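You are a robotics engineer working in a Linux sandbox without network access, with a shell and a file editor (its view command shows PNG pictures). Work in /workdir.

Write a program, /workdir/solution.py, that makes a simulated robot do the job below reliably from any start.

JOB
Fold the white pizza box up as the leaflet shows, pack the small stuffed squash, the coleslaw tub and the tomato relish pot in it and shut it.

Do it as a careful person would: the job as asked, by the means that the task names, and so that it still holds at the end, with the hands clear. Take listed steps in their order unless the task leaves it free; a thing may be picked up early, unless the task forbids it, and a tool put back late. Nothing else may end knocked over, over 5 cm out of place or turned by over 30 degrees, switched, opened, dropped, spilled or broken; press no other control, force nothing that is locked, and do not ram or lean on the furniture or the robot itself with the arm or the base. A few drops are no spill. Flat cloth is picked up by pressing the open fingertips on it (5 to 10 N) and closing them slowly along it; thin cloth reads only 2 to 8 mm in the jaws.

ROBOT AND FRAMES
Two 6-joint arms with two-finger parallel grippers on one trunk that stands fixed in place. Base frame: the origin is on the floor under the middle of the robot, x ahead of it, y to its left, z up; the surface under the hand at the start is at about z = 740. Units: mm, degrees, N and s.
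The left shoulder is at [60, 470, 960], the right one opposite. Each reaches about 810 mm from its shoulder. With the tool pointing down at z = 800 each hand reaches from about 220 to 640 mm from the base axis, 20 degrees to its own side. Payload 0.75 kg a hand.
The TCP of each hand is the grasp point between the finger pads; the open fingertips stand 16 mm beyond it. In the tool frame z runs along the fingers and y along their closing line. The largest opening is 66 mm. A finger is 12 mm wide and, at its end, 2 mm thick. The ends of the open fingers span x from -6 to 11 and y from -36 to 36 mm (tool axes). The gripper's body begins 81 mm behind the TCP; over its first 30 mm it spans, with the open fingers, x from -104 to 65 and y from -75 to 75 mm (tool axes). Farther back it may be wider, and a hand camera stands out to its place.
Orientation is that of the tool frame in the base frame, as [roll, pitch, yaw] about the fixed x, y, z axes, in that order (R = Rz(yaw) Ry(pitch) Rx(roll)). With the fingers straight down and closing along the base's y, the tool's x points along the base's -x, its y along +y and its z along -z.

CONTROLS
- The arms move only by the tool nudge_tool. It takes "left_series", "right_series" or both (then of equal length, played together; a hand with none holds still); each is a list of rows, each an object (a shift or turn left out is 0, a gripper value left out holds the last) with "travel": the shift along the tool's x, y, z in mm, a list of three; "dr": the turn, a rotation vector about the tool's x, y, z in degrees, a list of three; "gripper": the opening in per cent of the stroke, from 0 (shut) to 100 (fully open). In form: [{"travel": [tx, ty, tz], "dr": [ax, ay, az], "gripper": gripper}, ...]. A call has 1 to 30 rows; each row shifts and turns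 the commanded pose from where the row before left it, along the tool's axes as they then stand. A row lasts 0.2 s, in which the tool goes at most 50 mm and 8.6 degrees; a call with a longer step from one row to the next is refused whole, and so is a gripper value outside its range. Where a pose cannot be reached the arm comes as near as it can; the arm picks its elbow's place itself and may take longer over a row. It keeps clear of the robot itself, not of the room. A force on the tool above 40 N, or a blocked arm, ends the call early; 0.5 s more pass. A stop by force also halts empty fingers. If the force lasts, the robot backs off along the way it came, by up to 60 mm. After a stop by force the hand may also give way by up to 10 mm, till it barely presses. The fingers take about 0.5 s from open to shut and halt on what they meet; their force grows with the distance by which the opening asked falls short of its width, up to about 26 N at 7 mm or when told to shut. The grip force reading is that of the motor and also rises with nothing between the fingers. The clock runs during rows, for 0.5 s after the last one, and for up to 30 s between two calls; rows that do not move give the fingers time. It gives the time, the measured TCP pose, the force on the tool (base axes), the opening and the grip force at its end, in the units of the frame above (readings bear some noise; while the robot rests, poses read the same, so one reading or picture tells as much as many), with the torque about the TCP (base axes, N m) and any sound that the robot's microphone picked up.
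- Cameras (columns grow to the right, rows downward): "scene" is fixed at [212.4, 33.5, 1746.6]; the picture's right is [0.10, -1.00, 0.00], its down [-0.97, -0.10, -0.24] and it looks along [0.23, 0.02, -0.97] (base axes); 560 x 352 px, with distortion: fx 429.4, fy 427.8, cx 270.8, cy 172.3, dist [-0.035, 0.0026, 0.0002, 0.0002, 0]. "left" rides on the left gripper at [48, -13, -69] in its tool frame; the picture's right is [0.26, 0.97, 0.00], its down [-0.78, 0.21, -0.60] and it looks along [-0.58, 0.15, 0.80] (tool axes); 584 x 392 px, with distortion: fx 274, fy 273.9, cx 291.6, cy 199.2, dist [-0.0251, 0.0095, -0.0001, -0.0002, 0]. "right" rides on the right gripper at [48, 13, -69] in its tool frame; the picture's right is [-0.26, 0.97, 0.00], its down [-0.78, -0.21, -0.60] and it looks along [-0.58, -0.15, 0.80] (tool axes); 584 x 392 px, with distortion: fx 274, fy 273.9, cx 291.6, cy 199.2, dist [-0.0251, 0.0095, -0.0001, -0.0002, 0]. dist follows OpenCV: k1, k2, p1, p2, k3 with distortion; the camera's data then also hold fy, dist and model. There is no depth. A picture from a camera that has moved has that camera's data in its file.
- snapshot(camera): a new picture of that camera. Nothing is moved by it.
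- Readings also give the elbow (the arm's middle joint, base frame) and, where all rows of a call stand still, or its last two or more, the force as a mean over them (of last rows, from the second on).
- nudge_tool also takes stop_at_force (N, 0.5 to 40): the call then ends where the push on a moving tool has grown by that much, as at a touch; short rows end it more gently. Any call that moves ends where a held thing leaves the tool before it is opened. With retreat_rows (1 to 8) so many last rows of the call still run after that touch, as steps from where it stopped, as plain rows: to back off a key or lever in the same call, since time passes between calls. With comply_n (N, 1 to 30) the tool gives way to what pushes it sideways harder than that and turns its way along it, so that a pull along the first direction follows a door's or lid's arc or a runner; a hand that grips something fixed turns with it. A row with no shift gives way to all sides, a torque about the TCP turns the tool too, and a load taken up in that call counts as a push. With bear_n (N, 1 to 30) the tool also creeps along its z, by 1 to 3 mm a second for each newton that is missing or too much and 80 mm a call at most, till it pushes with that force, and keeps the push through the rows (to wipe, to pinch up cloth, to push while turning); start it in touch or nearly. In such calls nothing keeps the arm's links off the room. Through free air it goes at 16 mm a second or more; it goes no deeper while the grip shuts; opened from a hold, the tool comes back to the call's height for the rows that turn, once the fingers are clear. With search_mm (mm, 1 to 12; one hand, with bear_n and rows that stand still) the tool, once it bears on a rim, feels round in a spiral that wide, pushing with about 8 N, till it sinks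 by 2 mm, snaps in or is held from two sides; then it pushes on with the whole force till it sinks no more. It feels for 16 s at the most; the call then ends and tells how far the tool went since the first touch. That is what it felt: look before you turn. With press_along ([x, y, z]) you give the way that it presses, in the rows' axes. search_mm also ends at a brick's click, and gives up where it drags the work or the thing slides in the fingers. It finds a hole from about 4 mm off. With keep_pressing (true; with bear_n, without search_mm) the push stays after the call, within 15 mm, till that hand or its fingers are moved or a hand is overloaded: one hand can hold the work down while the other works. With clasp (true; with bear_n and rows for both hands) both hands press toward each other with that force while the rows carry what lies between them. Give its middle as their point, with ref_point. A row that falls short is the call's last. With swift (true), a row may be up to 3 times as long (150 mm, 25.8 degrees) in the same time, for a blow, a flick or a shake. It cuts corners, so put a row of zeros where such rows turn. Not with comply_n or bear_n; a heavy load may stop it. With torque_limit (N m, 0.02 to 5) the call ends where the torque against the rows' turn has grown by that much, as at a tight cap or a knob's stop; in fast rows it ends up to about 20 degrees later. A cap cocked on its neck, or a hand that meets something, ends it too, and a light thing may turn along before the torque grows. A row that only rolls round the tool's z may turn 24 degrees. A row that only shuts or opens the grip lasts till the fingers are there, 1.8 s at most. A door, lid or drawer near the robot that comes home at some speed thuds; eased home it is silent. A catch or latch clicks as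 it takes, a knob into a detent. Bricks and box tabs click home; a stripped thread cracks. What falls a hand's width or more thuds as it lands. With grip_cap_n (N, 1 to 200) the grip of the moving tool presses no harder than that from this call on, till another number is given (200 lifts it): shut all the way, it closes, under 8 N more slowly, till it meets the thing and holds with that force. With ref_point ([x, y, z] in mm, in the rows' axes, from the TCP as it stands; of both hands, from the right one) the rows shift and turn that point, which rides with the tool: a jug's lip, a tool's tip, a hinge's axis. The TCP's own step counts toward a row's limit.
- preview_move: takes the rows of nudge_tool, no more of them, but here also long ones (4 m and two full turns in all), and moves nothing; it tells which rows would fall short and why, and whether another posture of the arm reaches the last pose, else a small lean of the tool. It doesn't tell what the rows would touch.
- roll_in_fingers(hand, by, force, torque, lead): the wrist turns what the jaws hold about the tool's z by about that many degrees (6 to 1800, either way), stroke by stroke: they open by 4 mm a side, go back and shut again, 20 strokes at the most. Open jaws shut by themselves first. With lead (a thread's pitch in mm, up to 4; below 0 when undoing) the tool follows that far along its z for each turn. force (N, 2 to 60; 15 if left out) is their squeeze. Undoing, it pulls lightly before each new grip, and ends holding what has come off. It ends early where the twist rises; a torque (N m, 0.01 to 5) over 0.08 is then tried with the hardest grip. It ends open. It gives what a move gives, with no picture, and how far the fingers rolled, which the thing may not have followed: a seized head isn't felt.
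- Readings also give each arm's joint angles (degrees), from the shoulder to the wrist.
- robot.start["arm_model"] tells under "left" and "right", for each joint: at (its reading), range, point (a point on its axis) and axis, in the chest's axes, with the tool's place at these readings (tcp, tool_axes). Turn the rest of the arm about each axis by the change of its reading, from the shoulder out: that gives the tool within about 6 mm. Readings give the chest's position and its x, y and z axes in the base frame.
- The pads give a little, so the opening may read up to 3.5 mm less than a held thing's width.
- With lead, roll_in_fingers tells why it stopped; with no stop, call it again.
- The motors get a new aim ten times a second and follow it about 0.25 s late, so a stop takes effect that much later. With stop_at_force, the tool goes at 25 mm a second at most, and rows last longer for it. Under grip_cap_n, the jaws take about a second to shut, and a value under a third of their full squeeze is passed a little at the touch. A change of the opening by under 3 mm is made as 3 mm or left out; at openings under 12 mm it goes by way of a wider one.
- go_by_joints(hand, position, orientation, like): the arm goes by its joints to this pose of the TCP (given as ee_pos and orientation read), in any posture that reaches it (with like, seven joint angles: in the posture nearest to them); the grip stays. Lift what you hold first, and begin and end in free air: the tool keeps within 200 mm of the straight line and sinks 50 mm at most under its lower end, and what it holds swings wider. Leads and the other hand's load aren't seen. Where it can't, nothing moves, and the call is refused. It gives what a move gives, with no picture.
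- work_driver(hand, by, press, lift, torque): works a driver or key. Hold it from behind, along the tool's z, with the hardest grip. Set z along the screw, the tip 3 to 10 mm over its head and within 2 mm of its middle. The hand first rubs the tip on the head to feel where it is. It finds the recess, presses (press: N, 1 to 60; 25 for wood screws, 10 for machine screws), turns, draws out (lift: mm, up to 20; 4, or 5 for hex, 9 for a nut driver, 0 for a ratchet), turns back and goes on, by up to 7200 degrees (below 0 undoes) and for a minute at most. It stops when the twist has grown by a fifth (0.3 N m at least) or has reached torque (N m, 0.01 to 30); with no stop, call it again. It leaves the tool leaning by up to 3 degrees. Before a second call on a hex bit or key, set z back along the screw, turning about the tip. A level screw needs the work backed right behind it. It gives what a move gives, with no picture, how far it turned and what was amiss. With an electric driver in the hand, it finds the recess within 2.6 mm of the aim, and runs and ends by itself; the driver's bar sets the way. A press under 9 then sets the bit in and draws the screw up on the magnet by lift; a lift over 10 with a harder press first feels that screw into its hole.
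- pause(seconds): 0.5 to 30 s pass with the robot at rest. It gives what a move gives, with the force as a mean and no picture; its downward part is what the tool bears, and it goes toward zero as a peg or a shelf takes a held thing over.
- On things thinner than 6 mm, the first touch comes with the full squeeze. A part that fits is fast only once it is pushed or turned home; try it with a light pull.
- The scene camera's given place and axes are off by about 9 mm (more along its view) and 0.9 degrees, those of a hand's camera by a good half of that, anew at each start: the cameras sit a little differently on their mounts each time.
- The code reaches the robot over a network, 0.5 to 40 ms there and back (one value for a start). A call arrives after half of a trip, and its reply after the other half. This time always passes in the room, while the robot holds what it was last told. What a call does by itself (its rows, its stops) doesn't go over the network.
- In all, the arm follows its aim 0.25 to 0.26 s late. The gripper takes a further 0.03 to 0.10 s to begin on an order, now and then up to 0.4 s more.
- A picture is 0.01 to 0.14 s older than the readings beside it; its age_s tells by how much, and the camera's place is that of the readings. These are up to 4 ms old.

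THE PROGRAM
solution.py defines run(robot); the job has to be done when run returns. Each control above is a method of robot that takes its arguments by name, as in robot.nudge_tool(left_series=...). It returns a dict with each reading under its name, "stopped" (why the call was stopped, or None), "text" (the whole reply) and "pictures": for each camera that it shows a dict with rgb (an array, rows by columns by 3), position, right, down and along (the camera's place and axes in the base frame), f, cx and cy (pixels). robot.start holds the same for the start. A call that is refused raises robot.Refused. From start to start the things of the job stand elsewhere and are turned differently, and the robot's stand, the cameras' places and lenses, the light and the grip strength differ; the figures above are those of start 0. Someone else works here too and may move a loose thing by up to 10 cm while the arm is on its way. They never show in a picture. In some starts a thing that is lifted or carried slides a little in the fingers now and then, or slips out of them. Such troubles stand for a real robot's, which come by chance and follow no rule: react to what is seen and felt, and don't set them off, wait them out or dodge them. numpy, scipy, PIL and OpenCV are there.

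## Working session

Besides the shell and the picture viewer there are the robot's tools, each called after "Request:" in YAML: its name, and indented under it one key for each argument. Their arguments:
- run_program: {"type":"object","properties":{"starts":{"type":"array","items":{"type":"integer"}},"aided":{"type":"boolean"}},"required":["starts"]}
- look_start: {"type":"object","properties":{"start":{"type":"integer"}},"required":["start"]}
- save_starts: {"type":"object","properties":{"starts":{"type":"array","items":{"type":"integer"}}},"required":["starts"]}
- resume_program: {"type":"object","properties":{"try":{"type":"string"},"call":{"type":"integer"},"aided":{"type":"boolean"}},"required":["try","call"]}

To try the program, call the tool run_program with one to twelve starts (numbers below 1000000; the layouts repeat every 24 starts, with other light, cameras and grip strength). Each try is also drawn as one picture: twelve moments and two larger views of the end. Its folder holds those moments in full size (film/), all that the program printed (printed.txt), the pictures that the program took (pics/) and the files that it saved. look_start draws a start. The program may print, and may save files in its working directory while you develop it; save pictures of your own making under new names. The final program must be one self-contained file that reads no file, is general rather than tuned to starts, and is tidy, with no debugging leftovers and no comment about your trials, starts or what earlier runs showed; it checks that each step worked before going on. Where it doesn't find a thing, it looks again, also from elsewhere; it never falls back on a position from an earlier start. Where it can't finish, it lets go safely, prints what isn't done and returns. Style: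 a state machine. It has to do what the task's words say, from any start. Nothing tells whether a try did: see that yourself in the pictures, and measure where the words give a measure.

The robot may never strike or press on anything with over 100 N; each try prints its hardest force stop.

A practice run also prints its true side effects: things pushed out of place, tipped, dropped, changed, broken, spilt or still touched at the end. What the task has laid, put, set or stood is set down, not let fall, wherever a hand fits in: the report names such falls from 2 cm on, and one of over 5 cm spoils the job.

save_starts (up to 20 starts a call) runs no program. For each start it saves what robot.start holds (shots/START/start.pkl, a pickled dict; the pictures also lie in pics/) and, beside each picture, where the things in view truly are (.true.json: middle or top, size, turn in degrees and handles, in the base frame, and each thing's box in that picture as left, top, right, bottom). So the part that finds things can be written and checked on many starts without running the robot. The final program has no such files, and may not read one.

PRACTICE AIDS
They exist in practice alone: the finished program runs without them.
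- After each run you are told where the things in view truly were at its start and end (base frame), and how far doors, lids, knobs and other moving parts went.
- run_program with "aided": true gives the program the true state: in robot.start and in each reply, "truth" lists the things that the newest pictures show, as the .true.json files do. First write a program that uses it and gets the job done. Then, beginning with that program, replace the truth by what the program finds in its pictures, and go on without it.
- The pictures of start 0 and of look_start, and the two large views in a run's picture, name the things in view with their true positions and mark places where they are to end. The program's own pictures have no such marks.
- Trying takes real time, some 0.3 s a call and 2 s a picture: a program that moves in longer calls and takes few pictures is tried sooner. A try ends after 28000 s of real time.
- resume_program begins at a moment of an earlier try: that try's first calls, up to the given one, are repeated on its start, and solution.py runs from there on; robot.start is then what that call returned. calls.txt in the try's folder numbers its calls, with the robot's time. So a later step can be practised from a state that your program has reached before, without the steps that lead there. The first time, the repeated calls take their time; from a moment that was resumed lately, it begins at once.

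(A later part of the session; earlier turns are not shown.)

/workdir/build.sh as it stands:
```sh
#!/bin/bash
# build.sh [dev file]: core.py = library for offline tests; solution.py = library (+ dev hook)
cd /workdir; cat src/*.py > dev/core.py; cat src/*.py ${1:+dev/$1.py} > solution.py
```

```bash
cd /workdir; cat src/f_work.py
```

```text
# ---------------------------------------------------------------- the workplace

# Doubts for a look: of the box's place and yaw, and of the camera's height and tilt.
HELD, NUDGED, LOST = (6, 2, .5, .5), (14, 4, 2, .5), (50, 14, 2, .5)
FROM_ABOVE = (14, 4, 10, 1), (110, 24, 10, 1)
ENOUGH, AMPLE = 25, 50  # mm to spare
BOARD = 10
TABLE_MIDDLE = vec(480, 40, TABLE)
# Places for a look at the box: heading from the arm's own, distance, height, tilt and roll.
VIEWPOINTS = ((30, 130, 170, -10, 0), (-30, 100, 170, -10, 0), (90, 100, 150, 0, 0), (40, 0, 95, 0, -35), (-50, 0, 95, 0, 35),
              (-90, 60, 150, 0, 0), (0, 160, 130, 15, 0), (30, 170, 140, 20, -20), (0, 130, 100, 25, 25),
              (-30, 170, 140, 20, 20), (-15, 130, 100, 25, -25), (0, 210, 180, 0, 0), (15, 220, 160, 5, -25))


class Step:
    """Something to do to the box. For planning it names its hands' key waypoints, by side, in the box's frame."""
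    side = 1  # of the hand that begins
    keys = more_keys = {}
    spots = ()  # where fingertips bear, which has to be on the table
    DRIFTS = (0,)  # of the box toward its back

    def margin(self, work, places):
        margins = [work.room.leeway(work.hands[side], ways, places) for side, ways in (*self.keys.items(), *self.more_keys.items())]
        if self.spots:
            margins.append(work.room.footing(self.spots, places) + 12)
        return np.min(margins, 0)


class Drag(Step):
    """Press on the middle of the flat blank and draw it over the table."""
    PRESS, STEERS = 9, False

    def __init__(self, heading, tilt=0):
        self.way, self.effort = Way(vec(0, -72, CARD), lean(heading, tilt)), 190 + 10 * tilt
        self.keys, self.spots = {1: [self.way]}, [self.way.point]

    def carry(self, work, path):
        hand = work.right
        work.approach(hand, self.way.shifted(Z * 80))
        work.glide(hand, work.placed([self.way.shifted(Z * 8)]))
        work.touch(hand, self.way._replace(push=-Z * self.PRESS))
        onward = unit(np.gradient([box.centre for box in path], axis=0) + 1e-6)
        work.move(hand, [self.way.placed(box)._replace(push=self.PRESS * (.45 * pull - Z)) for box, pull in zip(path, onward)], step=25)
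        work.box = path[-1]
        work.withdraw(hand, [self.way, self.way.shifted(Z * 80)])


class Slide(Step):
    """Pinch a wall that stands and steer the box by it."""
    STEERS = True

    def __init__(self, side, point, across):
        self.side, self.way, self.effort = side, Way(point, frame(-Z, across), 24), 130 if side > 0 else 500
        self.keys = {side: [self.way, self.way.shifted(Z * 60)]}

    def carry(self, work, path):
        hand, above = work.hands[self.side], self.way.shifted(Z * 60)._replace(width=OPEN)
        pinched = self.way._replace(width=4, grip=0)
        work.approach(hand, above)
        work.home_in(hand, work.placed([self.way.shifted(Z * 34)]), within=2.5)
        work.glide(hand, work.placed([self.way]))
        work.move(hand, work.placed([pinched] * 3), grip_cap_n=200)
        if 1 < hand.opening < 12:
            work.move(hand, [pinched.shifted(Z).placed(box) for box in path], step=25)
            work.box = path[-1]
        work.withdraw(hand, [self.way.shifted(Z)] * 2 + [self.way.shifted(Z * 34), above])


class Workplace(Body):
    """The robot together with what it knows of the box and the room."""

    def __init__(self, robot):
        super().__init__(robot)
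        self.box = Box(vec(420, -150, TABLE), 0)
        self.room = self.scene_camera = None
        self.setbacks = 0  # in a row; each leads to another of the options for a step
        self.items, self.packed, self.misses = {}, {}, []  # foods on the table, where packed ones stood, false sightings

    # -- seeing

    def scene_view(self, picture):
        given = vec(*picture["position"]), squared_up(np.array([picture[k] for k in ("right", "down", "along")]).T)
        return View(picture, *(self.scene_camera or given), self.box.centre)

    @staticmethod
    def hand_view(hand, picture, joints=None):
        (tcp, axes), (eye, lens) = hand.pose(joints), hand.camera
        return View(picture, tcp + axes @ eye, axes @ lens, tcp)

    def fit(self, view, doubts):
        """The best fit to a view, searched for ever more widely until one is convincing; None without a good one."""
        raised = CARRIED @ np.abs(self.box.angles) > 8
        expected, fits = self.box._replace(doubts=np.maximum(self.box.doubts, np.where(raised, 2, .7))), []
        for doubt in doubts:
            fits.append(locate(view, expected, doubt))
            if fits[-1].good() and fits[-1].share > .75:
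                break
        return max((fit for fit in fits if fit.good()), key=lambda fit: fit.score, default=None)

    def see(self, hand, doubts=(NUDGED, LOST)):
        """Bring the box, and the hand's height and tilt, up to date from its camera; tells whether that worked."""
        view = self.hand_view(hand, self.picture(hand.name))
        fit = self.fit(view, doubts)
        if fit:
            self.box = fit.box
            hand.raised(fit.view.pivot[2] - view.pivot[2])
            hand.twist = fit.view.axes @ view.axes.T @ hand.twist
        return fit

    def align(self, hand):
        """Make a hand agree with the other one about where the box is."""
        known = self.box
        if self.see(hand):
            tcp = hand.pose()[0]
            apart = known.at(*self.box.local(tcp)) - tcp
            if norm(apart) > 15:
                raise Setback("the box was not where it had been")
            hand.amends, hand.twist = hand.amends + apart, known.axes @ self.box.axes.T @ hand.twist
            self.box = self.box._replace(centre=known.centre, yaw=known.yaw)

    def decide(self, hand, shapes):
        """Of the shapes that the box may now have, take the one that the pictures bear out best."""
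        self.box = shapes[0]
        for way in [None, *itertools.islice(self.viewpoints(hand, max(map(self.ceiling, shapes))), 3)]:
            if way:
                self.travel(hand, way, max(map(self.ceiling, shapes)))
            view, fits = self.hand_view(hand, self.picture(hand.name)), []
            for self.box in shapes:
                fits.append(self.fit(view, [NUDGED]))
            best = max(filter(None, fits), key=lambda fit: fit.score, default=None)
            if best and best.share > .72 and best.score > 25:
                self.box = best.box
                return
        self.box = shapes[0]
        self.find(hand)

    def see_from_above(self):
        """Look for the box with the fixed camera, with both hands out of the way."""
        self.park(self.hands.values(), self.ceiling())
        picture = self.picture("scene")
        return self.fit(self.scene_view(picture), FROM_ABOVE), picture

    def moved_meanwhile(self):
        """Glance at the box from above, with the hands where they are; tells whether it is somewhere else now."""
        fit = self.fit(self.scene_view(self.picture("scene")), FROM_ABOVE)
        moved = fit and fit.share > .7 and (norm(fit.box.centre - self.box.centre) > 12 or abs(fit.box.yaw - self.box.yaw) > 6)
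        if moved:
            self.box = self.box._replace(centre=fit.box.centre, yaw=fit.box.yaw)
        return moved

    def viewpoints(self, hand, top=0):
        """Waypoints from which a hand sees the box from different sides, with its wrist in different postures."""
        target = self.box.at(0, -30, 0)
        bearing, top = atand(*(target - SHOULDER[hand.side])[1::-1]), max(top, self.ceiling())
        for swing, back, height, tilt, roll in VIEWPOINTS:
            heading = bearing + swing * hand.side
            ahead = vec(cosd(heading), sind(heading), 0)
            way = Way(target - back * ahead + Z * max(height, top + 10), turn(ahead * roll * hand.side) @ lean(heading, tilt))
            clear = self.room is None or self.room.clearance(hull_of(way)).min() > 15
            if clear and hand.spare(way.tcp()[None], way.axes[None]) > 8 and way.point[0] > PLATFORM_FRONT + 50:
                yield way

    def find(self, hand, unsure=()):
        """Look for the box from other viewpoints, then from above, until it is found and these creases are known."""
        for way in itertools.islice(self.viewpoints(hand), 3):
            self.travel(hand, way, self.ceiling())
            if self.see(hand) and all(self.box.doubts[panel] < 4 for panel in unsure):
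                return
        fit = self.see_from_above()[0]
        if not fit:
            self.box = self.box._replace(doubts=np.where(self.box.angles > 5, np.maximum(self.box.doubts, 8), 2))
            raise Setback("the box is not to be seen")
        self.box = fit.box

    def spot(self, hand, item):
        """Look for a food with a hand's camera near where it stood, and note where it stands."""
        view = self.hand_view(hand, self.picture(hand.name))
        return self.note(view, self.seek(view, item.food, item.foot, 120))

    def seek(self, view, food, near=TABLE_MIDDLE, reach=400):
        """The likeliest place of a food, other than where another one stands or where it was sought in vain."""
        taken = ([self.box.at(*other.packed().foot) for other in self.packed if other != food]
                 + [item.foot for other, item in self.items.items() if other != food])
        return Spotter(view, food).best(vec(*near[:2], TABLE + BOARD), reach, self.misses + taken, self.box)

    def note(self, view, item):
        """Take a likely sighting as known, standing in the box, on the bare table or on the board."""
        if item.score < item.food.likely:
            return None
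        around = view.pixels(item.seated(TABLE).foot + Spotter.ROUND * (item.food.width / 2 + 12))
        bare = np.mean(view.sample(view.green, around[None]) > .55) > .4
        self.items[item.food] = item.seated(TABLE + (CARD if self.box.holds(item.foot) else 0 if bare else BOARD))
        return self.items[item.food]

    def lose(self, food):
        self.items.pop(food, None)

    def doubt(self, item):
        """Take a sighting to have been false, and look afresh for all the food."""
        self.items, self.misses = {}, self.misses + [item.foot]

    def check_packing(self):
        """From above, a food that shows better elsewhere than in its place is not packed after all."""
        self.park(self.hands.values(), self.ceiling())
        view = self.scene_view(self.picture("scene"))
        for food in list(self.packed):
            item, in_place = self.seek(view, food), self.seek(view, food, self.box.at(*food.packed().foot), 24)
            if not self.box.holds(item.foot) and item.score > in_place.score + .15 and self.note(view, item):
                del self.packed[food]

    def find_food(self, foods):
        """Look for these foods from above, then with the hands' cameras across the table."""
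        self.park(self.hands.values(), self.ceiling())
        view = self.scene_view(self.picture("scene"))
        for food in foods:
            self.note(view, self.seek(view, food))
        for side, heading, far in ((-1, -50, 370), (-1, -25, 370), (-1, -40, 270), (-1, -65, 450), (1, 55, 400), (1, 25, 370)):
            if all(food in self.items for food in foods):
                return
            hand, ahead = self.hands[side], vec(cosd(heading), sind(heading), 0)
            self.park([self.hands[-side]], self.ceiling())
            self.travel(hand, Way(SHOULDER[side] + far * ahead + Z * 30, lean(heading, -10)), 250)
            view = self.hand_view(hand, self.picture(hand.name))
            for food in foods:
                if food not in self.items:
                    self.note(view, self.seek(view, food, SHOULDER[side] + (far + 110) * ahead, 260))
        if any(food not in self.items for food in foods):
            self.misses = []
            raise Setback("some of the food is not to be seen")

    # -- calibration

    def survey(self):
        """Find the blank, calibrate the right arm and the fixed camera on it, and map the table."""
        self.scene_camera = None
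        before = self.see_from_above()[0]
        if not before:
            self.box = self.box.moved(self.box.axes @ vec(0, 40, 0))
            self.find(self.right)
            raise Setback("the box is not to be seen from above")
        self.box = before.box
        views = self.calibrate(self.right) + [self.look_behind()]
        known, self.box = self.box, before.box
        after, picture = self.see_from_above()
        if not after or norm(after.box.centre - before.box.centre) > 6:
            raise Setback("the box was moved")
        view, self.box = after.view.carried(after.box, known), known
        self.scene_camera = view.eye, view.axes
        self.room = Room(known, views + [view, self.scene_view(self.robot.start["pictures"]["scene"])])

    def look_behind(self):
        """A view of the table beyond the lid, where the fixed camera's picture may end."""
        hand, target = self.right, self.box.at(30, -480, 0)
        heading = np.clip(atand(*(target - SHOULDER[1])[1::-1]), -50, 0)
        self.travel(hand, Way(target + vec(-130 * cosd(heading), -130 * sind(heading), 250), lean(heading, -10)), 200)
        return self.hand_view(hand, self.picture(hand.name))

    def calibrate(self, hand):
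        """Find a camera's mount and its arm's joint offsets from pictures of the box. Returns their views."""
        shots = []
        for way in itertools.islice(self.viewpoints(hand), 6):
            self.travel(hand, way, max(self.ceiling(), 95))
            shots.append((hand.joints, self.picture(hand.name)))
        agreed, camera = max((camera_mount(hand.side, picture) for _, picture in shots),
                             key=lambda result: result[0], default=(0, None))
        if agreed < .7:
            raise Setback(f"the {hand.name} fingers are not to be made out")
        hand.camera, sightings = camera, []
        for joints, picture in shots:
            view = self.hand_view(hand, picture, joints)
            expected = self.box._replace(doubts=np.minimum(self.box.doubts, 1.5))
            fit = max((locate(view.nudged(0, tilt), expected, (16, 3, 6, 3))
                       for tilt in itertools.product((-4, 0, 4), repeat=2)), key=lambda fit: fit.score)
            fit = refine(fit.view, fit.box._replace(angles=expected.angles, doubts=expected.doubts / 2), fit.box,
                         (30, 10, 30, 10), (4, 3, 2))
            if fit.good():
                sightings.append((joints, fit))
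        if len(sightings) < 3:
            raise Setback(f"the {hand.name} camera does not show the box well enough")
        self.box = hand.calibrate(sightings, self.box, known=self.room is not None)
        return [fit.view.carried(fit.box, self.box) for _, fit in sightings]

    # -- working at the box

    def placed(self, ways):
        return [way.placed(self.box) for way in ways]

    def enlist(self, side):
        """Have a hand calibrated, and the other one out of its way."""
        self.park([self.hands[-side]], self.ceiling())
        if not self.hands[side].calibrated:
            self.calibrate(self.hands[side])

    def ceiling(self, box=None):
        """A height at which the fingertips pass over the box and the food."""
        return max(75, outline_of(box or self.box)[:, 2].max() + 22)

    def approach(self, hand, way):
        """Take a hand to a waypoint over the box and look there."""
        aimed = way.placed(self.box)
        self.travel(hand, aimed, self.ceiling())
        if not self.see(hand):
            self.find(hand)
            self.travel(hand, aimed, self.ceiling())
        if norm(way.placed(self.box).point - aimed.point) > 22:
            raise Setback("the box was not where it had been")

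    def withdraw(self, hand, ways, bent=()):
        """Leave the box along the waypoints and look at what has become of it, and of these creases."""
        ways = self.placed(ways)
        if not self.move(hand, ways + ways[-1:], free=True):
            self.glide(hand, ways[-1:] * 2)
        if not self.see(hand) or any(self.box.doubts[panel] > 4 for panel in bent):
            self.find(hand, bent)

    def expect(self, panel, angle, beside=()):
        """Allow for a crease having been bent to rest at about this angle, or less, and for its neighbours yielding."""
        before = self.box.angles[panel]
        self.box = self.box.bent(panel, (before + 3 * angle) / 4, 4 + .4 * abs(angle - before))
        for other in beside:
            self.box = self.box.bent(other, self.box.angles[other], 5)

    def touch(self, hand, way):
        """Press a fingertip on the card at a waypoint, which tells the hand's true height."""
        way = way.placed(self.box)
        self.move(hand, [way._replace(push=NOWHERE), way])
        hand.raised(way.point[2] - hand.tip(way.finger)[2])

    # -- planning

    def margins(self, options, places):
        return np.array([step.margin(self, places) for step in options])

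    def scope(self, options, places):
        """The options' margins, with room for the box itself to drift."""
        berths = [self.room.berth(self.box, places, drift) + (2 if drift else 14) for drift in options[0].DRIFTS]
        return np.minimum(self.margins(options, places), np.min(berths, 0))

    def choose(self, tasks, later=()):
        """A step that has room for one of the tasks, each a list of options. The box is moved if there is none."""
        for _ in range(4):
            margins = [self.scope(options, Places.of(self.box))[:, 0] for options in tasks]
            best = max(margin.max() for margin in margins)
            if best >= ENOUGH or not self.make_room(tasks, later, best):
                break
        if best < 0:
            return None
        options, margin = next(pair for pair in zip(tasks, margins) if pair[1].max() >= min(best, ENOUGH))
        ranked = [index for index in np.argsort(-np.minimum(margin, AMPLE), kind="stable") if margin[index] >= min(best, ENOUGH)]
        return options[ranked[self.setbacks % len(ranked)]]

    def carriers(self):
        """The ways in which the box can be moved in its present shape."""
        angles = self.box.angles
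        walls = [(vec(sx * (SIDE_X + 27 * cosd(angles[side])), y, 28), X) for sx, side in SIDES.items()
                 if angles[side] > 65 for y in ((40,) if angles[BACK] > 15 else (0, -40, 40))]
        if front_locked(self.box):
            walls += [(vec(x, WALL_Y - 3, 28), Y) for x in (-10, -55)]
        slides = [Slide(side, point, across * way_round) for side in self.hands for point, across in walls for way_round in (1, -1)]
        return slides + [Drag(heading) for heading in (90, 0, -90) if angles[BACK] < 15] + [Drag(45, 33)] * (not walls)

    def make_room(self, tasks, later, margin):
        """Move the box toward where the tasks have more room than this margin; tells whether there is such a place."""
        carriers = self.carriers()
        places = Places.around(self.box, any(carrier.STEERS for carrier in carriers))
        berth = self.room.berth(self.box, places)
        passable = berth > min(0, berth[0] - 3)
        places, berth = places.some(passable), berth[passable]
        count = len(berth)
        effort, previous = self.roads(carriers, places)
        now, afterwards = ([np.clip(self.scope(options, places).max(0), -20, AMPLE) for options in group]
                           for group in (tasks, later))
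        best = np.max(now, 0)
        remote = np.maximum(norm((places.centres - (400, -170, TABLE)) * (1.5, 1, 1)) - 130, 0)
        worth = (2 * best + .3 * sum(now) + .25 * sum(afterwards) + .5 * np.minimum(berth, 30)
                 - .035 * effort[:count] - .12 * remote)
        worth[(best < max(margin, 0) + 6) | (berth < 0)] = -np.inf
        if not np.isfinite(worth.max()):
            return False
        nodes = [worth.argmax()]
        while previous[nodes[0]] > 0:
            nodes.insert(0, previous[nodes[0]])
        leg = places.some(np.array(list(itertools.takewhile(lambda node: node >= count, nodes))) % count)
        for values in (*leg, *leg):
            values[1:-1] = (values[:-2] + values[1:-1] + values[2:]) / 3
        carrier = carriers[nodes[0] // count - 1]
        self.enlist(carrier.side)
        carrier.carry(self, [self.box._replace(centre=centre, yaw=yaw) for centre, yaw in zip(*leg)])
        return True

    def roads(self, carriers, places):
        """The least effort to get the box to each place, and the way there. Each carrier adds a layer of nodes."""
        count, (a, b, apart) = len(places.yaws), places.neighbours()
        links = []
        for layer, (carrier, margin) in enumerate(zip(carriers, self.margins(carriers, places)), 1):
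            strain, held = 1 + np.clip(30 - margin, 0, 25) / 10, np.flatnonzero(margin > 8)
            road = (margin[a] > 8) & (margin[b] > 8) & (carrier.STEERS | (np.abs(places.yaws[a] - places.yaws[b]) < 1))
            links += [(held, held + layer * count, carrier.effort + 30 * strain[held]),
                      (a[road] + layer * count, b[road] + layer * count, 1 + (apart * (strain[a] + strain[b]) / 2)[road])]
        first, second, effort = map(np.concatenate, zip(*links))
        graph = csr_matrix((effort, (first, second)), shape=(count * (len(carriers) + 1),) * 2)
        return csgraph.dijkstra(graph, directed=False, indices=0, return_predecessors=True)
```

```bash
cd /workdir; cat src/c_card.py; cat dev/hook.py; cat res.py
```

```text
# ---------------------------------------------------------------- the box

CARD = 2.8
SIDE_X, WALL_Y, EAR_Y, WALL = 101.5, 86.6, 83.3, 49.0
LID_X, LID_LENGTH = 97.3, 163.1
(BASE, NEAR_SIDE, FAR_SIDE, NEAR_FRONT_EAR, FAR_FRONT_EAR, NEAR_BACK_EAR, FAR_BACK_EAR,
 FRONT, TOP, INNER, BACK, LID, NEAR_WING, FAR_WING, FLAP) = range(15)
SIDES = {-1: NEAR_SIDE, 1: FAR_SIDE}
WINGS = {-1: NEAR_WING, 1: FAR_WING}
EARS = {(-1, 1): NEAR_FRONT_EAR, (1, 1): FAR_FRONT_EAR, (-1, -1): NEAR_BACK_EAR, (1, -1): FAR_BACK_EAR}


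class Panel(NamedTuple):
    """A panel of the flat blank: x points away from the robot and y to the front wall."""
    parent: int
    crease: np.ndarray
    out: np.ndarray
    outline: np.ndarray


def blank():
    def panel(parent, crease, out, outline, sx=1):
        flip = vec(sx, 1, 1)
        return Panel(parent, vec(*crease, CARD / 2) * flip, out * flip, (np.array(outline) * flip[:2])[::sx])

    def strip(near, near_y, far, far_y):
        return [(near, near_y), (far, far_y), (-far, far_y), (-near, near_y)]

    def pair(parent, crease, out, outline):
        return [panel(parent[sx] if isinstance(parent, dict) else parent, crease, out, outline, sx)
                for sx in (-1, 1)]

    return [
        panel(BASE, (0, 0), X, strip(SIDE_X, -WALL_Y, SIDE_X, WALL_Y)),
        *pair(BASE, (SIDE_X, 0), X, [(SIDE_X, -EAR_Y), (150.1, -EAR_Y), (150.1, EAR_Y), (SIDE_X, EAR_Y)]),
        *pair(SIDES, (126, EAR_Y), Y, [(104.4, EAR_Y), (148.2, EAR_Y), (148.2, 122), (138.2, 142.4), (104.4, 142.4)]),
        *pair(SIDES, (126, -EAR_Y), -Y,
              [(104.4, -140.1), (138.3, -140.1), (148.2, -120), (148.2, -EAR_Y), (104.4, -EAR_Y)]),
        panel(BASE, (0, WALL_Y), Y, strip(SIDE_X, WALL_Y, SIDE_X, 135.6)),
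        panel(FRONT, (0, 135.6), Y, strip(98.5, 135.6, 98.1, 142.4)),
        panel(TOP, (0, 142.4), Y, strip(98.1, 142.4, 95.7, 188.6)),
        panel(BASE, (0, -WALL_Y), -Y, strip(SIDE_X, -135.6, SIDE_X, -WALL_Y)),
        panel(BACK, (0, -135.6), -Y, strip(LID_X, -298.7, LID_X, -135.6)),
        *pair(LID, (LID_X, -232), X, [(LID_X, -292), (137.5, -276), (137.5, -186.5), (128.5, -169.5), (121, -158),
                                      (113, -149.5), (105, -144.5), (LID_X, -142.6)]),
        panel(LID, (0, -298.7), -Y, strip(80.4, -339.2, 92, -298.7))]


PANELS = blank()
TABS = [np.array([(39, 188.6), (73, 188.6), (73, 191.5), (39, 191.5)])[::sx] * (sx, 1) for sx in (-1, 1)]
SLOTS = [np.array([(38, 77), (38, 81.5), (74, 81.5), (74, 77)])[::sx] * (sx, 1) for sx in (-1, 1)]


def carried_by():
    """Which panels (rows) each crease (columns) carries."""
    table = np.eye(len(PANELS))
    for index, panel in enumerate(PANELS):
        table[index] = np.maximum(table[index], table[panel.parent])
    table[:, BASE] = 0
    return table


CARRIED = carried_by()


class Box(NamedTuple):
    """Where the box lies, how far each crease is bent, and how well that is known."""
    centre: np.ndarray
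    yaw: float
    angles: np.ndarray = np.zeros(len(PANELS))
    doubts: np.ndarray = np.full(len(PANELS), .7)

    @property
    def axes(self):
        return about(2, self.yaw)

    def at(self, *point):
        return self.centre + self.axes @ vec(*point)

    def local(self, point):
        return (point - self.centre) @ self.axes

    def holds(self, point):
        return np.all(np.abs(self.local(point)[:2]) < (SIDE_X, WALL_Y))

    def bent(self, panel, angle, doubt):
        angles, doubts = self.angles.copy(), self.doubts.copy()
        angles[panel], doubts[panel] = angle, doubt
        return self._replace(angles=angles, doubts=doubts)

    def moved(self, shift, spin=0, pivot=None):
        pivot = self.centre if pivot is None else vec(*pivot[:2], TABLE)
        centre = pivot + about(2, spin) @ (self.centre - pivot) + vec(*shift[:2], 0)
        return self._replace(centre=centre, yaw=self.yaw + spin)

    def frames(self):
        """Origin and axes that take each panel from the flat blank to where it is."""
        bends = turn(np.cross([panel.out for panel in PANELS], Z) * self.angles[:, None])
        origins, axes = [self.centre], [self.axes]
        for panel, bend in zip(PANELS[1:], bends[1:]):
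            origins.append(origins[panel.parent] + axes[panel.parent] @ (panel.crease - bend @ panel.crease))
            axes.append(axes[panel.parent] @ bend)
        return np.array(origins), np.array(axes)


def front_stands(box):
    return box.angles[FRONT] > 80


def front_locked(box):
    return box.angles[[FRONT, TOP, INNER]].sum() > 255


def lid_angle(box):
    return box.angles[BACK] + box.angles[LID]


class Sheet:
    """The card as convex plates, with points along their edges and across their faces."""

    PLANES = 10

    def __init__(self):
        plates = list(enumerate(panel.outline for panel in PANELS)) + [(INNER, tab) for tab in TABS]
        self.owner = np.array([index for index, _ in plates])
        planes, marks, spots = [], [], []
        for index, outline in plates:
            sides = []
            for a, b in self._sides(outline):
                crease = self._crease(index, a, b)
                out = np.cross(unit(b - a), Z)
                sides.append((*out, out @ a, crease is None))
                for point in self._along(a, b):
                    marks.append((index, BASE, *point, *unit(b - a)))
                    if crease != index:
                        marks.append((index, crease or BASE, *(point + CARD * Z), *unit(b - a)))
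            planes.append(([(*Z, CARD, 0), (*-Z, 0, 0)] + sides * 2)[:self.PLANES])
            middle = outline.mean(0)
            spots += [(index, *(middle + share * (corner - middle)), CARD / 2)
                      for corner in outline for share in (.4, .8) if np.ptp(outline, axis=0).min() > 20]
        self.first_slot = len(marks)
        marks += [(BASE, BASE, *(point + CARD * Z), *unit(b - a))
                  for slot in SLOTS for a, b in self._sides(slot) for point in self._along(a, b)]
        planes, marks, spots = np.array(planes), np.array(marks), np.array(spots)
        self.normals, self.offsets, self.cut = planes[..., :3], planes[..., 3], planes[..., 4] > 0
        self.panel, self.valley = marks[:, 0].astype(int), marks[:, 1].astype(int)
        self.points, self.tangents = marks[:, 2:5], marks[:, 5:]
        self.spot_panel, self.spots = spots[:, 0].astype(int), spots[:, 1:]

    @staticmethod
    def _sides(outline):
        corners = np.column_stack([outline, np.zeros(len(outline))])
        return zip(corners, np.roll(corners, -1, 0))

    @staticmethod
    def _along(a, b):
        count = int(round(norm(b - a) / 8))
        return [a + (b - a) * (k + .5) / count for k in range(count)]

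    @staticmethod
    def _crease(index, a, b):
        """The panel whose crease runs along this side, if any."""
        for other, panel in enumerate(PANELS):
            if other != BASE and index in (other, panel.parent):
                if max(abs((end - panel.crease) @ panel.out) for end in (a, b)) < .1:
                    return other
        return None

    def shades(self, frames, eye, rays):
        """How far each ray goes until it meets card, and about how dark the card looks there."""
        origins, axes = frames[0][self.owner], frames[1][self.owner]
        normals = np.einsum("kij,kmj->kmi", axes, self.normals)
        room = self.offsets - np.einsum("kmi,ki->km", normals, eye - origins)
        rate = np.einsum("kmi,ni->mkn", normals.astype("f4"), rays.astype("f4"), optimize=True) + np.float32(1e-9)
        reach = room.T[..., None].astype("f4") / rate
        entries = np.where(rate < 0, reach, np.float32(-1))
        entry = entries.max(0)
        entry[(entry > np.where(rate > 0, reach, np.float32(1e9)).min(0)) | (entry < 0)] = 1e9
        plate, each = entry.argmin(0), np.arange(len(rays))
        plane = entries[:, plate, each].argmax(0)
        upward = normals[plate, np.minimum(plane, 1), 2]
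        return entry[plate, each], np.where(self.cut[plate, plane], 1.3, np.minimum(.55 * (1 - upward), .75))


SHEET = Sheet()


# ---- dev hook
import pickle, sys, time, zlib, traceback
np.set_printoptions(precision=1,suppress=True,linewidth=250,formatter={'float':lambda v:'%.1f'%v})
_N={'right side':1,'left side':2,'right front ear':3,'left front ear':4,'right back ear':5,'left back ear':6,'front wall':7,'wall top':8,'inner wall':9,'back wall':10,'lid':11,'right lid wing':12,'left lid wing':13,'lid flap':14}
_S='B ns fs nfe ffe nbe fbe fw wt iw bw l nw fwg fl'.split()
class D: at={}; calls=0; truth=None; ang=np.zeros(15); shown=np.zeros(15); t=0; box=None; tilt=0; pics=0; z=0; things={}; states=[]; shots=[]; work=None; stop=None; limit=1500
def log(*a):
    with open('out.txt','a') as f: f.write(' '.join(str(x) for x in a)+'\n')
_print=print
def print(*a): log('PRINT',*a)
def _truth(r):
    for t in r.get('truth') or []:
        n=t['name']
        if n=='white pizza box': D.box=Box(vec(*t['centre'][:2],740),wrap(t['yaw']-180)); D.tilt=t['tilt']; D.z=t['centre'][2]
        elif n[16:] in _N and n.startswith('white'): D.ang[_N[n[16:]]]=t['now']
        elif 'centre' in t: D.things[n]=t
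def _tr():
    o=[]
    for i in range(15):
        if abs(D.ang[i]-D.shown[i])>=1.5: o.append('%s=%.0f'%(_S[i],D.ang[i])); D.shown[i]=D.ang[i]
    for n,t in D.things.items():
        p=vec(*t['centre'],t.get('tilt',0))
        if n in D.at and norm(p-D.at[n])>2: o.append('%s %.0f,%.0f,%.0f t%.0f'%(n.split()[-1],*p)+(' B%s'%D.box.local(p[:3])[:2] if D.box else '')); D.at[n]=p
        D.at.setdefault(n,p)
    if D.box is not None: o.append('box %.0f,%.0f %.0f'%(*D.box.centre[:2],D.box.yaw)+(' z%.0f t%.0f'%(D.z,D.tilt) if D.tilt or D.z>742 else ''))
    return ' '.join(o)
def _who():
    f=sys._getframe(2); o=[]
    while f and len(o)<2:
        if f.f_code.co_name not in('go','move','bear','glide','_go','<genexpr>','<listcomp>','_see'): o.append('%s:%d'%(f.f_code.co_name,f.f_lineno) if not o else f.f_code.co_name)
        f=f.f_back
    return '<'.join(o)
_take0=Body._take
def _take(s,r):
    D.calls+=1; D.t=r['time_s']; _take0(s,r); _truth(r); D.last=r
    if r['stopped']: log('  STOP',r['stopped'][:110])
    for l in r['text'].splitlines():
        if l.startswith('heard') or 'out of reach' in l: log('  ',l[:160])
Body._take=_take
_go0=Body.go
def _go(s,paths,*a,**k):
    ok=_go0(s,paths,*a,**k); o=[]
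    for h,w in paths.items():
        b=s.box; tb=D.box or b
        o+=[h.name[0],'e',(h.pose()[0]-h.pose(h.aim.joints)[0])@b.axes,'tip',tb.local(h.tip(w[-1].finger)),'F',h.force@b.axes,'op %.1f/%.0f'%(h.opening,D.last[h.name+'_gripper_force'])]
    for h in paths: open('joints.txt','a').write(' '.join(['%d %d %d %d'%(D.calls,h.side,ok,bool(k.get('free')))]+['%.3f'%v for v in (*h.aim.joints,*inverse(h.side,*h.aim.sent),*h.joints,*h.aim.play,*h.aim.sag,*h.force)]+[_who()])+'\n')
    log('   %d %s'%(D.calls,_who()),*o,_tr()); return ok
Body.go=_go
def _picture(s,c):
    r=s.robot.snapshot(camera=c); D.calls+=1; D.pics+=1; _truth(r); D.pic=r['pictures'][c]; D.cam=c; return D.pic
Body.picture=_picture
_fit0=Workplace.fit
def _fit(s,view,doubts):
    t0=time.process_time(); f=_fit0(s,view,doubts)
    D.shots.append(dict(n=D.pics,call=D.calls,cam=D.cam,lens={k:v for k,v in D.pic.items() if k!='rgb'},eye=view.eye,axes=view.axes,pivot=view.pivot,box=tuple(s.box),doubts=doubts,truth=D.box and tuple(D.box._replace(angles=D.ang.copy())))); pickle.dump(D.shots,open('shots.pkl','wb'))
    if not f: log('  LOOK %d %s FAILED'%(D.pics,D.cam),_tr()); return f
    b=f.box; o=[]
    for i in range(1,15):
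        if s.box.doubts[i]>3 or abs(b.angles[i]-D.ang[i])>4: o.append('%s %.0f(%.0f)~%.1f'%(_S[i],b.angles[i],D.ang[i],b.doubts[i]))
    log('  LOOK %d %s %.0f %.2f blur %.1f'%(D.pics,D.cam,f.score,f.share,f.blur),'moved',s.box.local(b.centre)[:2],'%.1f'%(b.yaw-s.box.yaw),*(['err',D.box.local(b.centre)[:2],'%.1f'%(b.yaw-D.box.yaw)] if D.box else []),'rise %.1f'%(f.view.pivot-view.pivot)[2],rotvec(f.view.axes@view.axes.T)[:2],*o,'%.1fs'%(time.process_time()-t0))
    return f
Workplace.fit=_fit
_note0=Workplace.note
def _note(s,view,item):
    r=_note0(s,view,item); t=[t for n,t in D.things.items() if item.food.name in n]
    D.spots.append(dict(n=D.pics,cam=D.cam,lens={k:v for k,v in D.pic.items() if k!='rgb'},eye=view.eye,axes=view.axes,pivot=view.pivot,food=item.food.name,foot=item.foot,heading=item.heading,truth=t)); pickle.dump(D.spots,open('spots.pkl','wb'))
    log('  SPOT %d %s %s %.2f'%(D.pics,D.cam,item.food.name,item.score),item.foot,'%.0f'%item.heading,'level',r and r.foot[2],*(['err',item.foot[:2]-t[0]['centre'][:2],'%.0f'%((item.heading-t[0]['yaw'])%180-90)] if t else [])); return r
Workplace.note=_note; D.spots=[]
_cal0=Hand.calibrate
def _cal(s,si,box,known):
    log('  CAL',s.name,[('%.0f %.2f %.1f'%(f.score,f.share,f.blur)) for _,f in si],s.camera[0]); b=_cal0(s,si,box,known)
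    log('  offsets',s.offsets,s.shift,'res',[np.round(b.at(*f.box.local(f.view.pivot))-s.pose(j)[0],1).tolist() for j,f in si],'err',D.box and D.box.local(b.centre),D.box and b.yaw-D.box.yaw); return b
Hand.calibrate=_cal
_choose0=Workplace.choose
def _choose(s,tasks,later=()):
    t0=time.process_time(); st=_choose0(s,tasks,later)
    if not st: log(' NOSTEP',type(tasks[0][0]).__name__); return st
    log(' STEP',type(st).__name__,{k:(_S[v.panel] if k=='crease' else v) for k,v in vars(st).items() if k in('crease','finger','corner','middle','x','pick','place','wing')},'margin %.0f'%st.margin(s,Places.of(s.box))[0],'at',s.box.centre[:2],'%.0f'%s.box.yaw,'cpu %.1f'%(time.process_time()-t0)); return st
Workplace.choose=_choose
for _c in (Drag,Slide):
    def _wrap(f):
        def g(s,work,path): log(' CARRY',type(s).__name__,s.way.point,work.box.centre[:2],'%.0f'%work.box.yaw,'->',path[-1].centre[:2],'%.0f'%path[-1].yaw); return f(s,work,path)
        return g
    _c.carry=_wrap(_c.carry)
def _state(name,f):
    def g(s):
        log('== %s call %d t %.0f cpu %.0f'%(name,D.calls,D.t,time.process_time()),'angles',' '.join('%s=%.0f'%(_S[i],a) for i,a in enumerate(s.work.box.angles) if a>3))
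        w=s.work; r,room=w.robot,w.room; w.robot=w.room=None
        if room is not None and not getattr(D,'room',0): D.room=1; pickle.dump(vars(room),open('room.pkl','wb'))
        D.states.append((D.calls,name,_plain(s),D.ang.copy())); w.robot,w.room=r,room; pickle.dump(D.states,open('states.pkl','wb'))
        if name==D.stop or D.calls>D.limit: return 'done'
        return f(s)
    return g
def _plain(o):
    if isinstance(o,(Job,Workplace,Hand)): return ('obj',type(o).__name__,{k:_plain(v) for k,v in vars(o).items() if k!='hands'})
    if isinstance(o,tuple) and hasattr(o,'_fields'): return ('nt',type(o).__name__,[_plain(v) for v in o])
    if isinstance(o,dict): return ('dict','',[(_plain(k),_plain(v)) for k,v in o.items()])
    return copy.deepcopy(o)
def _unplain(o):
    if isinstance(o,tuple) and len(o)==3 and isinstance(o[0],str):
        if o[0]=='dict': return {_unplain(k):_unplain(v) for k,v in o[2]}
        c=globals()[o[1]]
        if o[0]=='nt': return c(*map(_unplain,o[2]))
        x=c.__new__(c); vars(x).update({k:_unplain(v) for k,v in o[2].items()}); return x
    if isinstance(o,dict): return {k:_unplain(v) for k,v in o.items()}
    return o
for _n,_f in list(vars(Job).items()):
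    if callable(_f) and _f.__code__.co_argcount==1 and not _n.startswith('_') and _n not in ('locked',): setattr(Job,_n,_state(_n,_f))
RESUME=None
def run(robot):
    _truth(robot.start)
    try:
        if RESUME:
            import base64
            (D.calls,name,st,D.ang),room=min(pickle.loads(zlib.decompress(base64.b64decode(RESUME))),key=lambda r:norm(_unplain(r[0][2]).work.right.reading[0]-robot.start['right_ee_pos'])); old=_unplain(st); job=Job(robot); w=old.work
            w.robot=robot; w.hands={-1:w.left,1:w.right}; w.room=Room.__new__(Room); vars(w.room).update(room)
            for k,v in vars(job.work).items(): vars(w).setdefault(k,v)
            vars(job).update(vars(old)); job.run(name)
        else: Job(robot).run()
    except Exception: log(traceback.format_exc())
    log('END call %d t %.0f cpu %.0f'%(D.calls,D.t,time.process_time()),' '.join('%s=%.0f'%(_S[i],a) for i,a in enumerate(D.ang) if a>3))
# res.py RUN_startK:CALL ... [stop=state] [x=devfile]: solution.py that resumes the states saved at those calls
import sys,pickle,zlib,base64,subprocess,glob
opt=dict(a.split('=') for a in sys.argv[1:] if '=' in a); out=[]
for a in sys.argv[1:]:
    if '=' in a: continue
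    r,c=a.split(':'); d='runs/'+r; S=[s for s in pickle.load(open(d+'/states.pkl','rb')) if s[0]==int(c)]
    out.append((S[-1],pickle.load(open(d+'/room.pkl','rb')))); print(d,S[-1][:2])
subprocess.run(['./build.sh','hook'])
open('solution.py','a').write('RESUME=%r\n'%base64.b64encode(zlib.compress(pickle.dumps(out)))+('D.stop=%r\n'%opt['stop'] if 'stop' in opt else '')+(open('dev/%s.py'%opt['x']).read() if 'x' in opt else ''))
```

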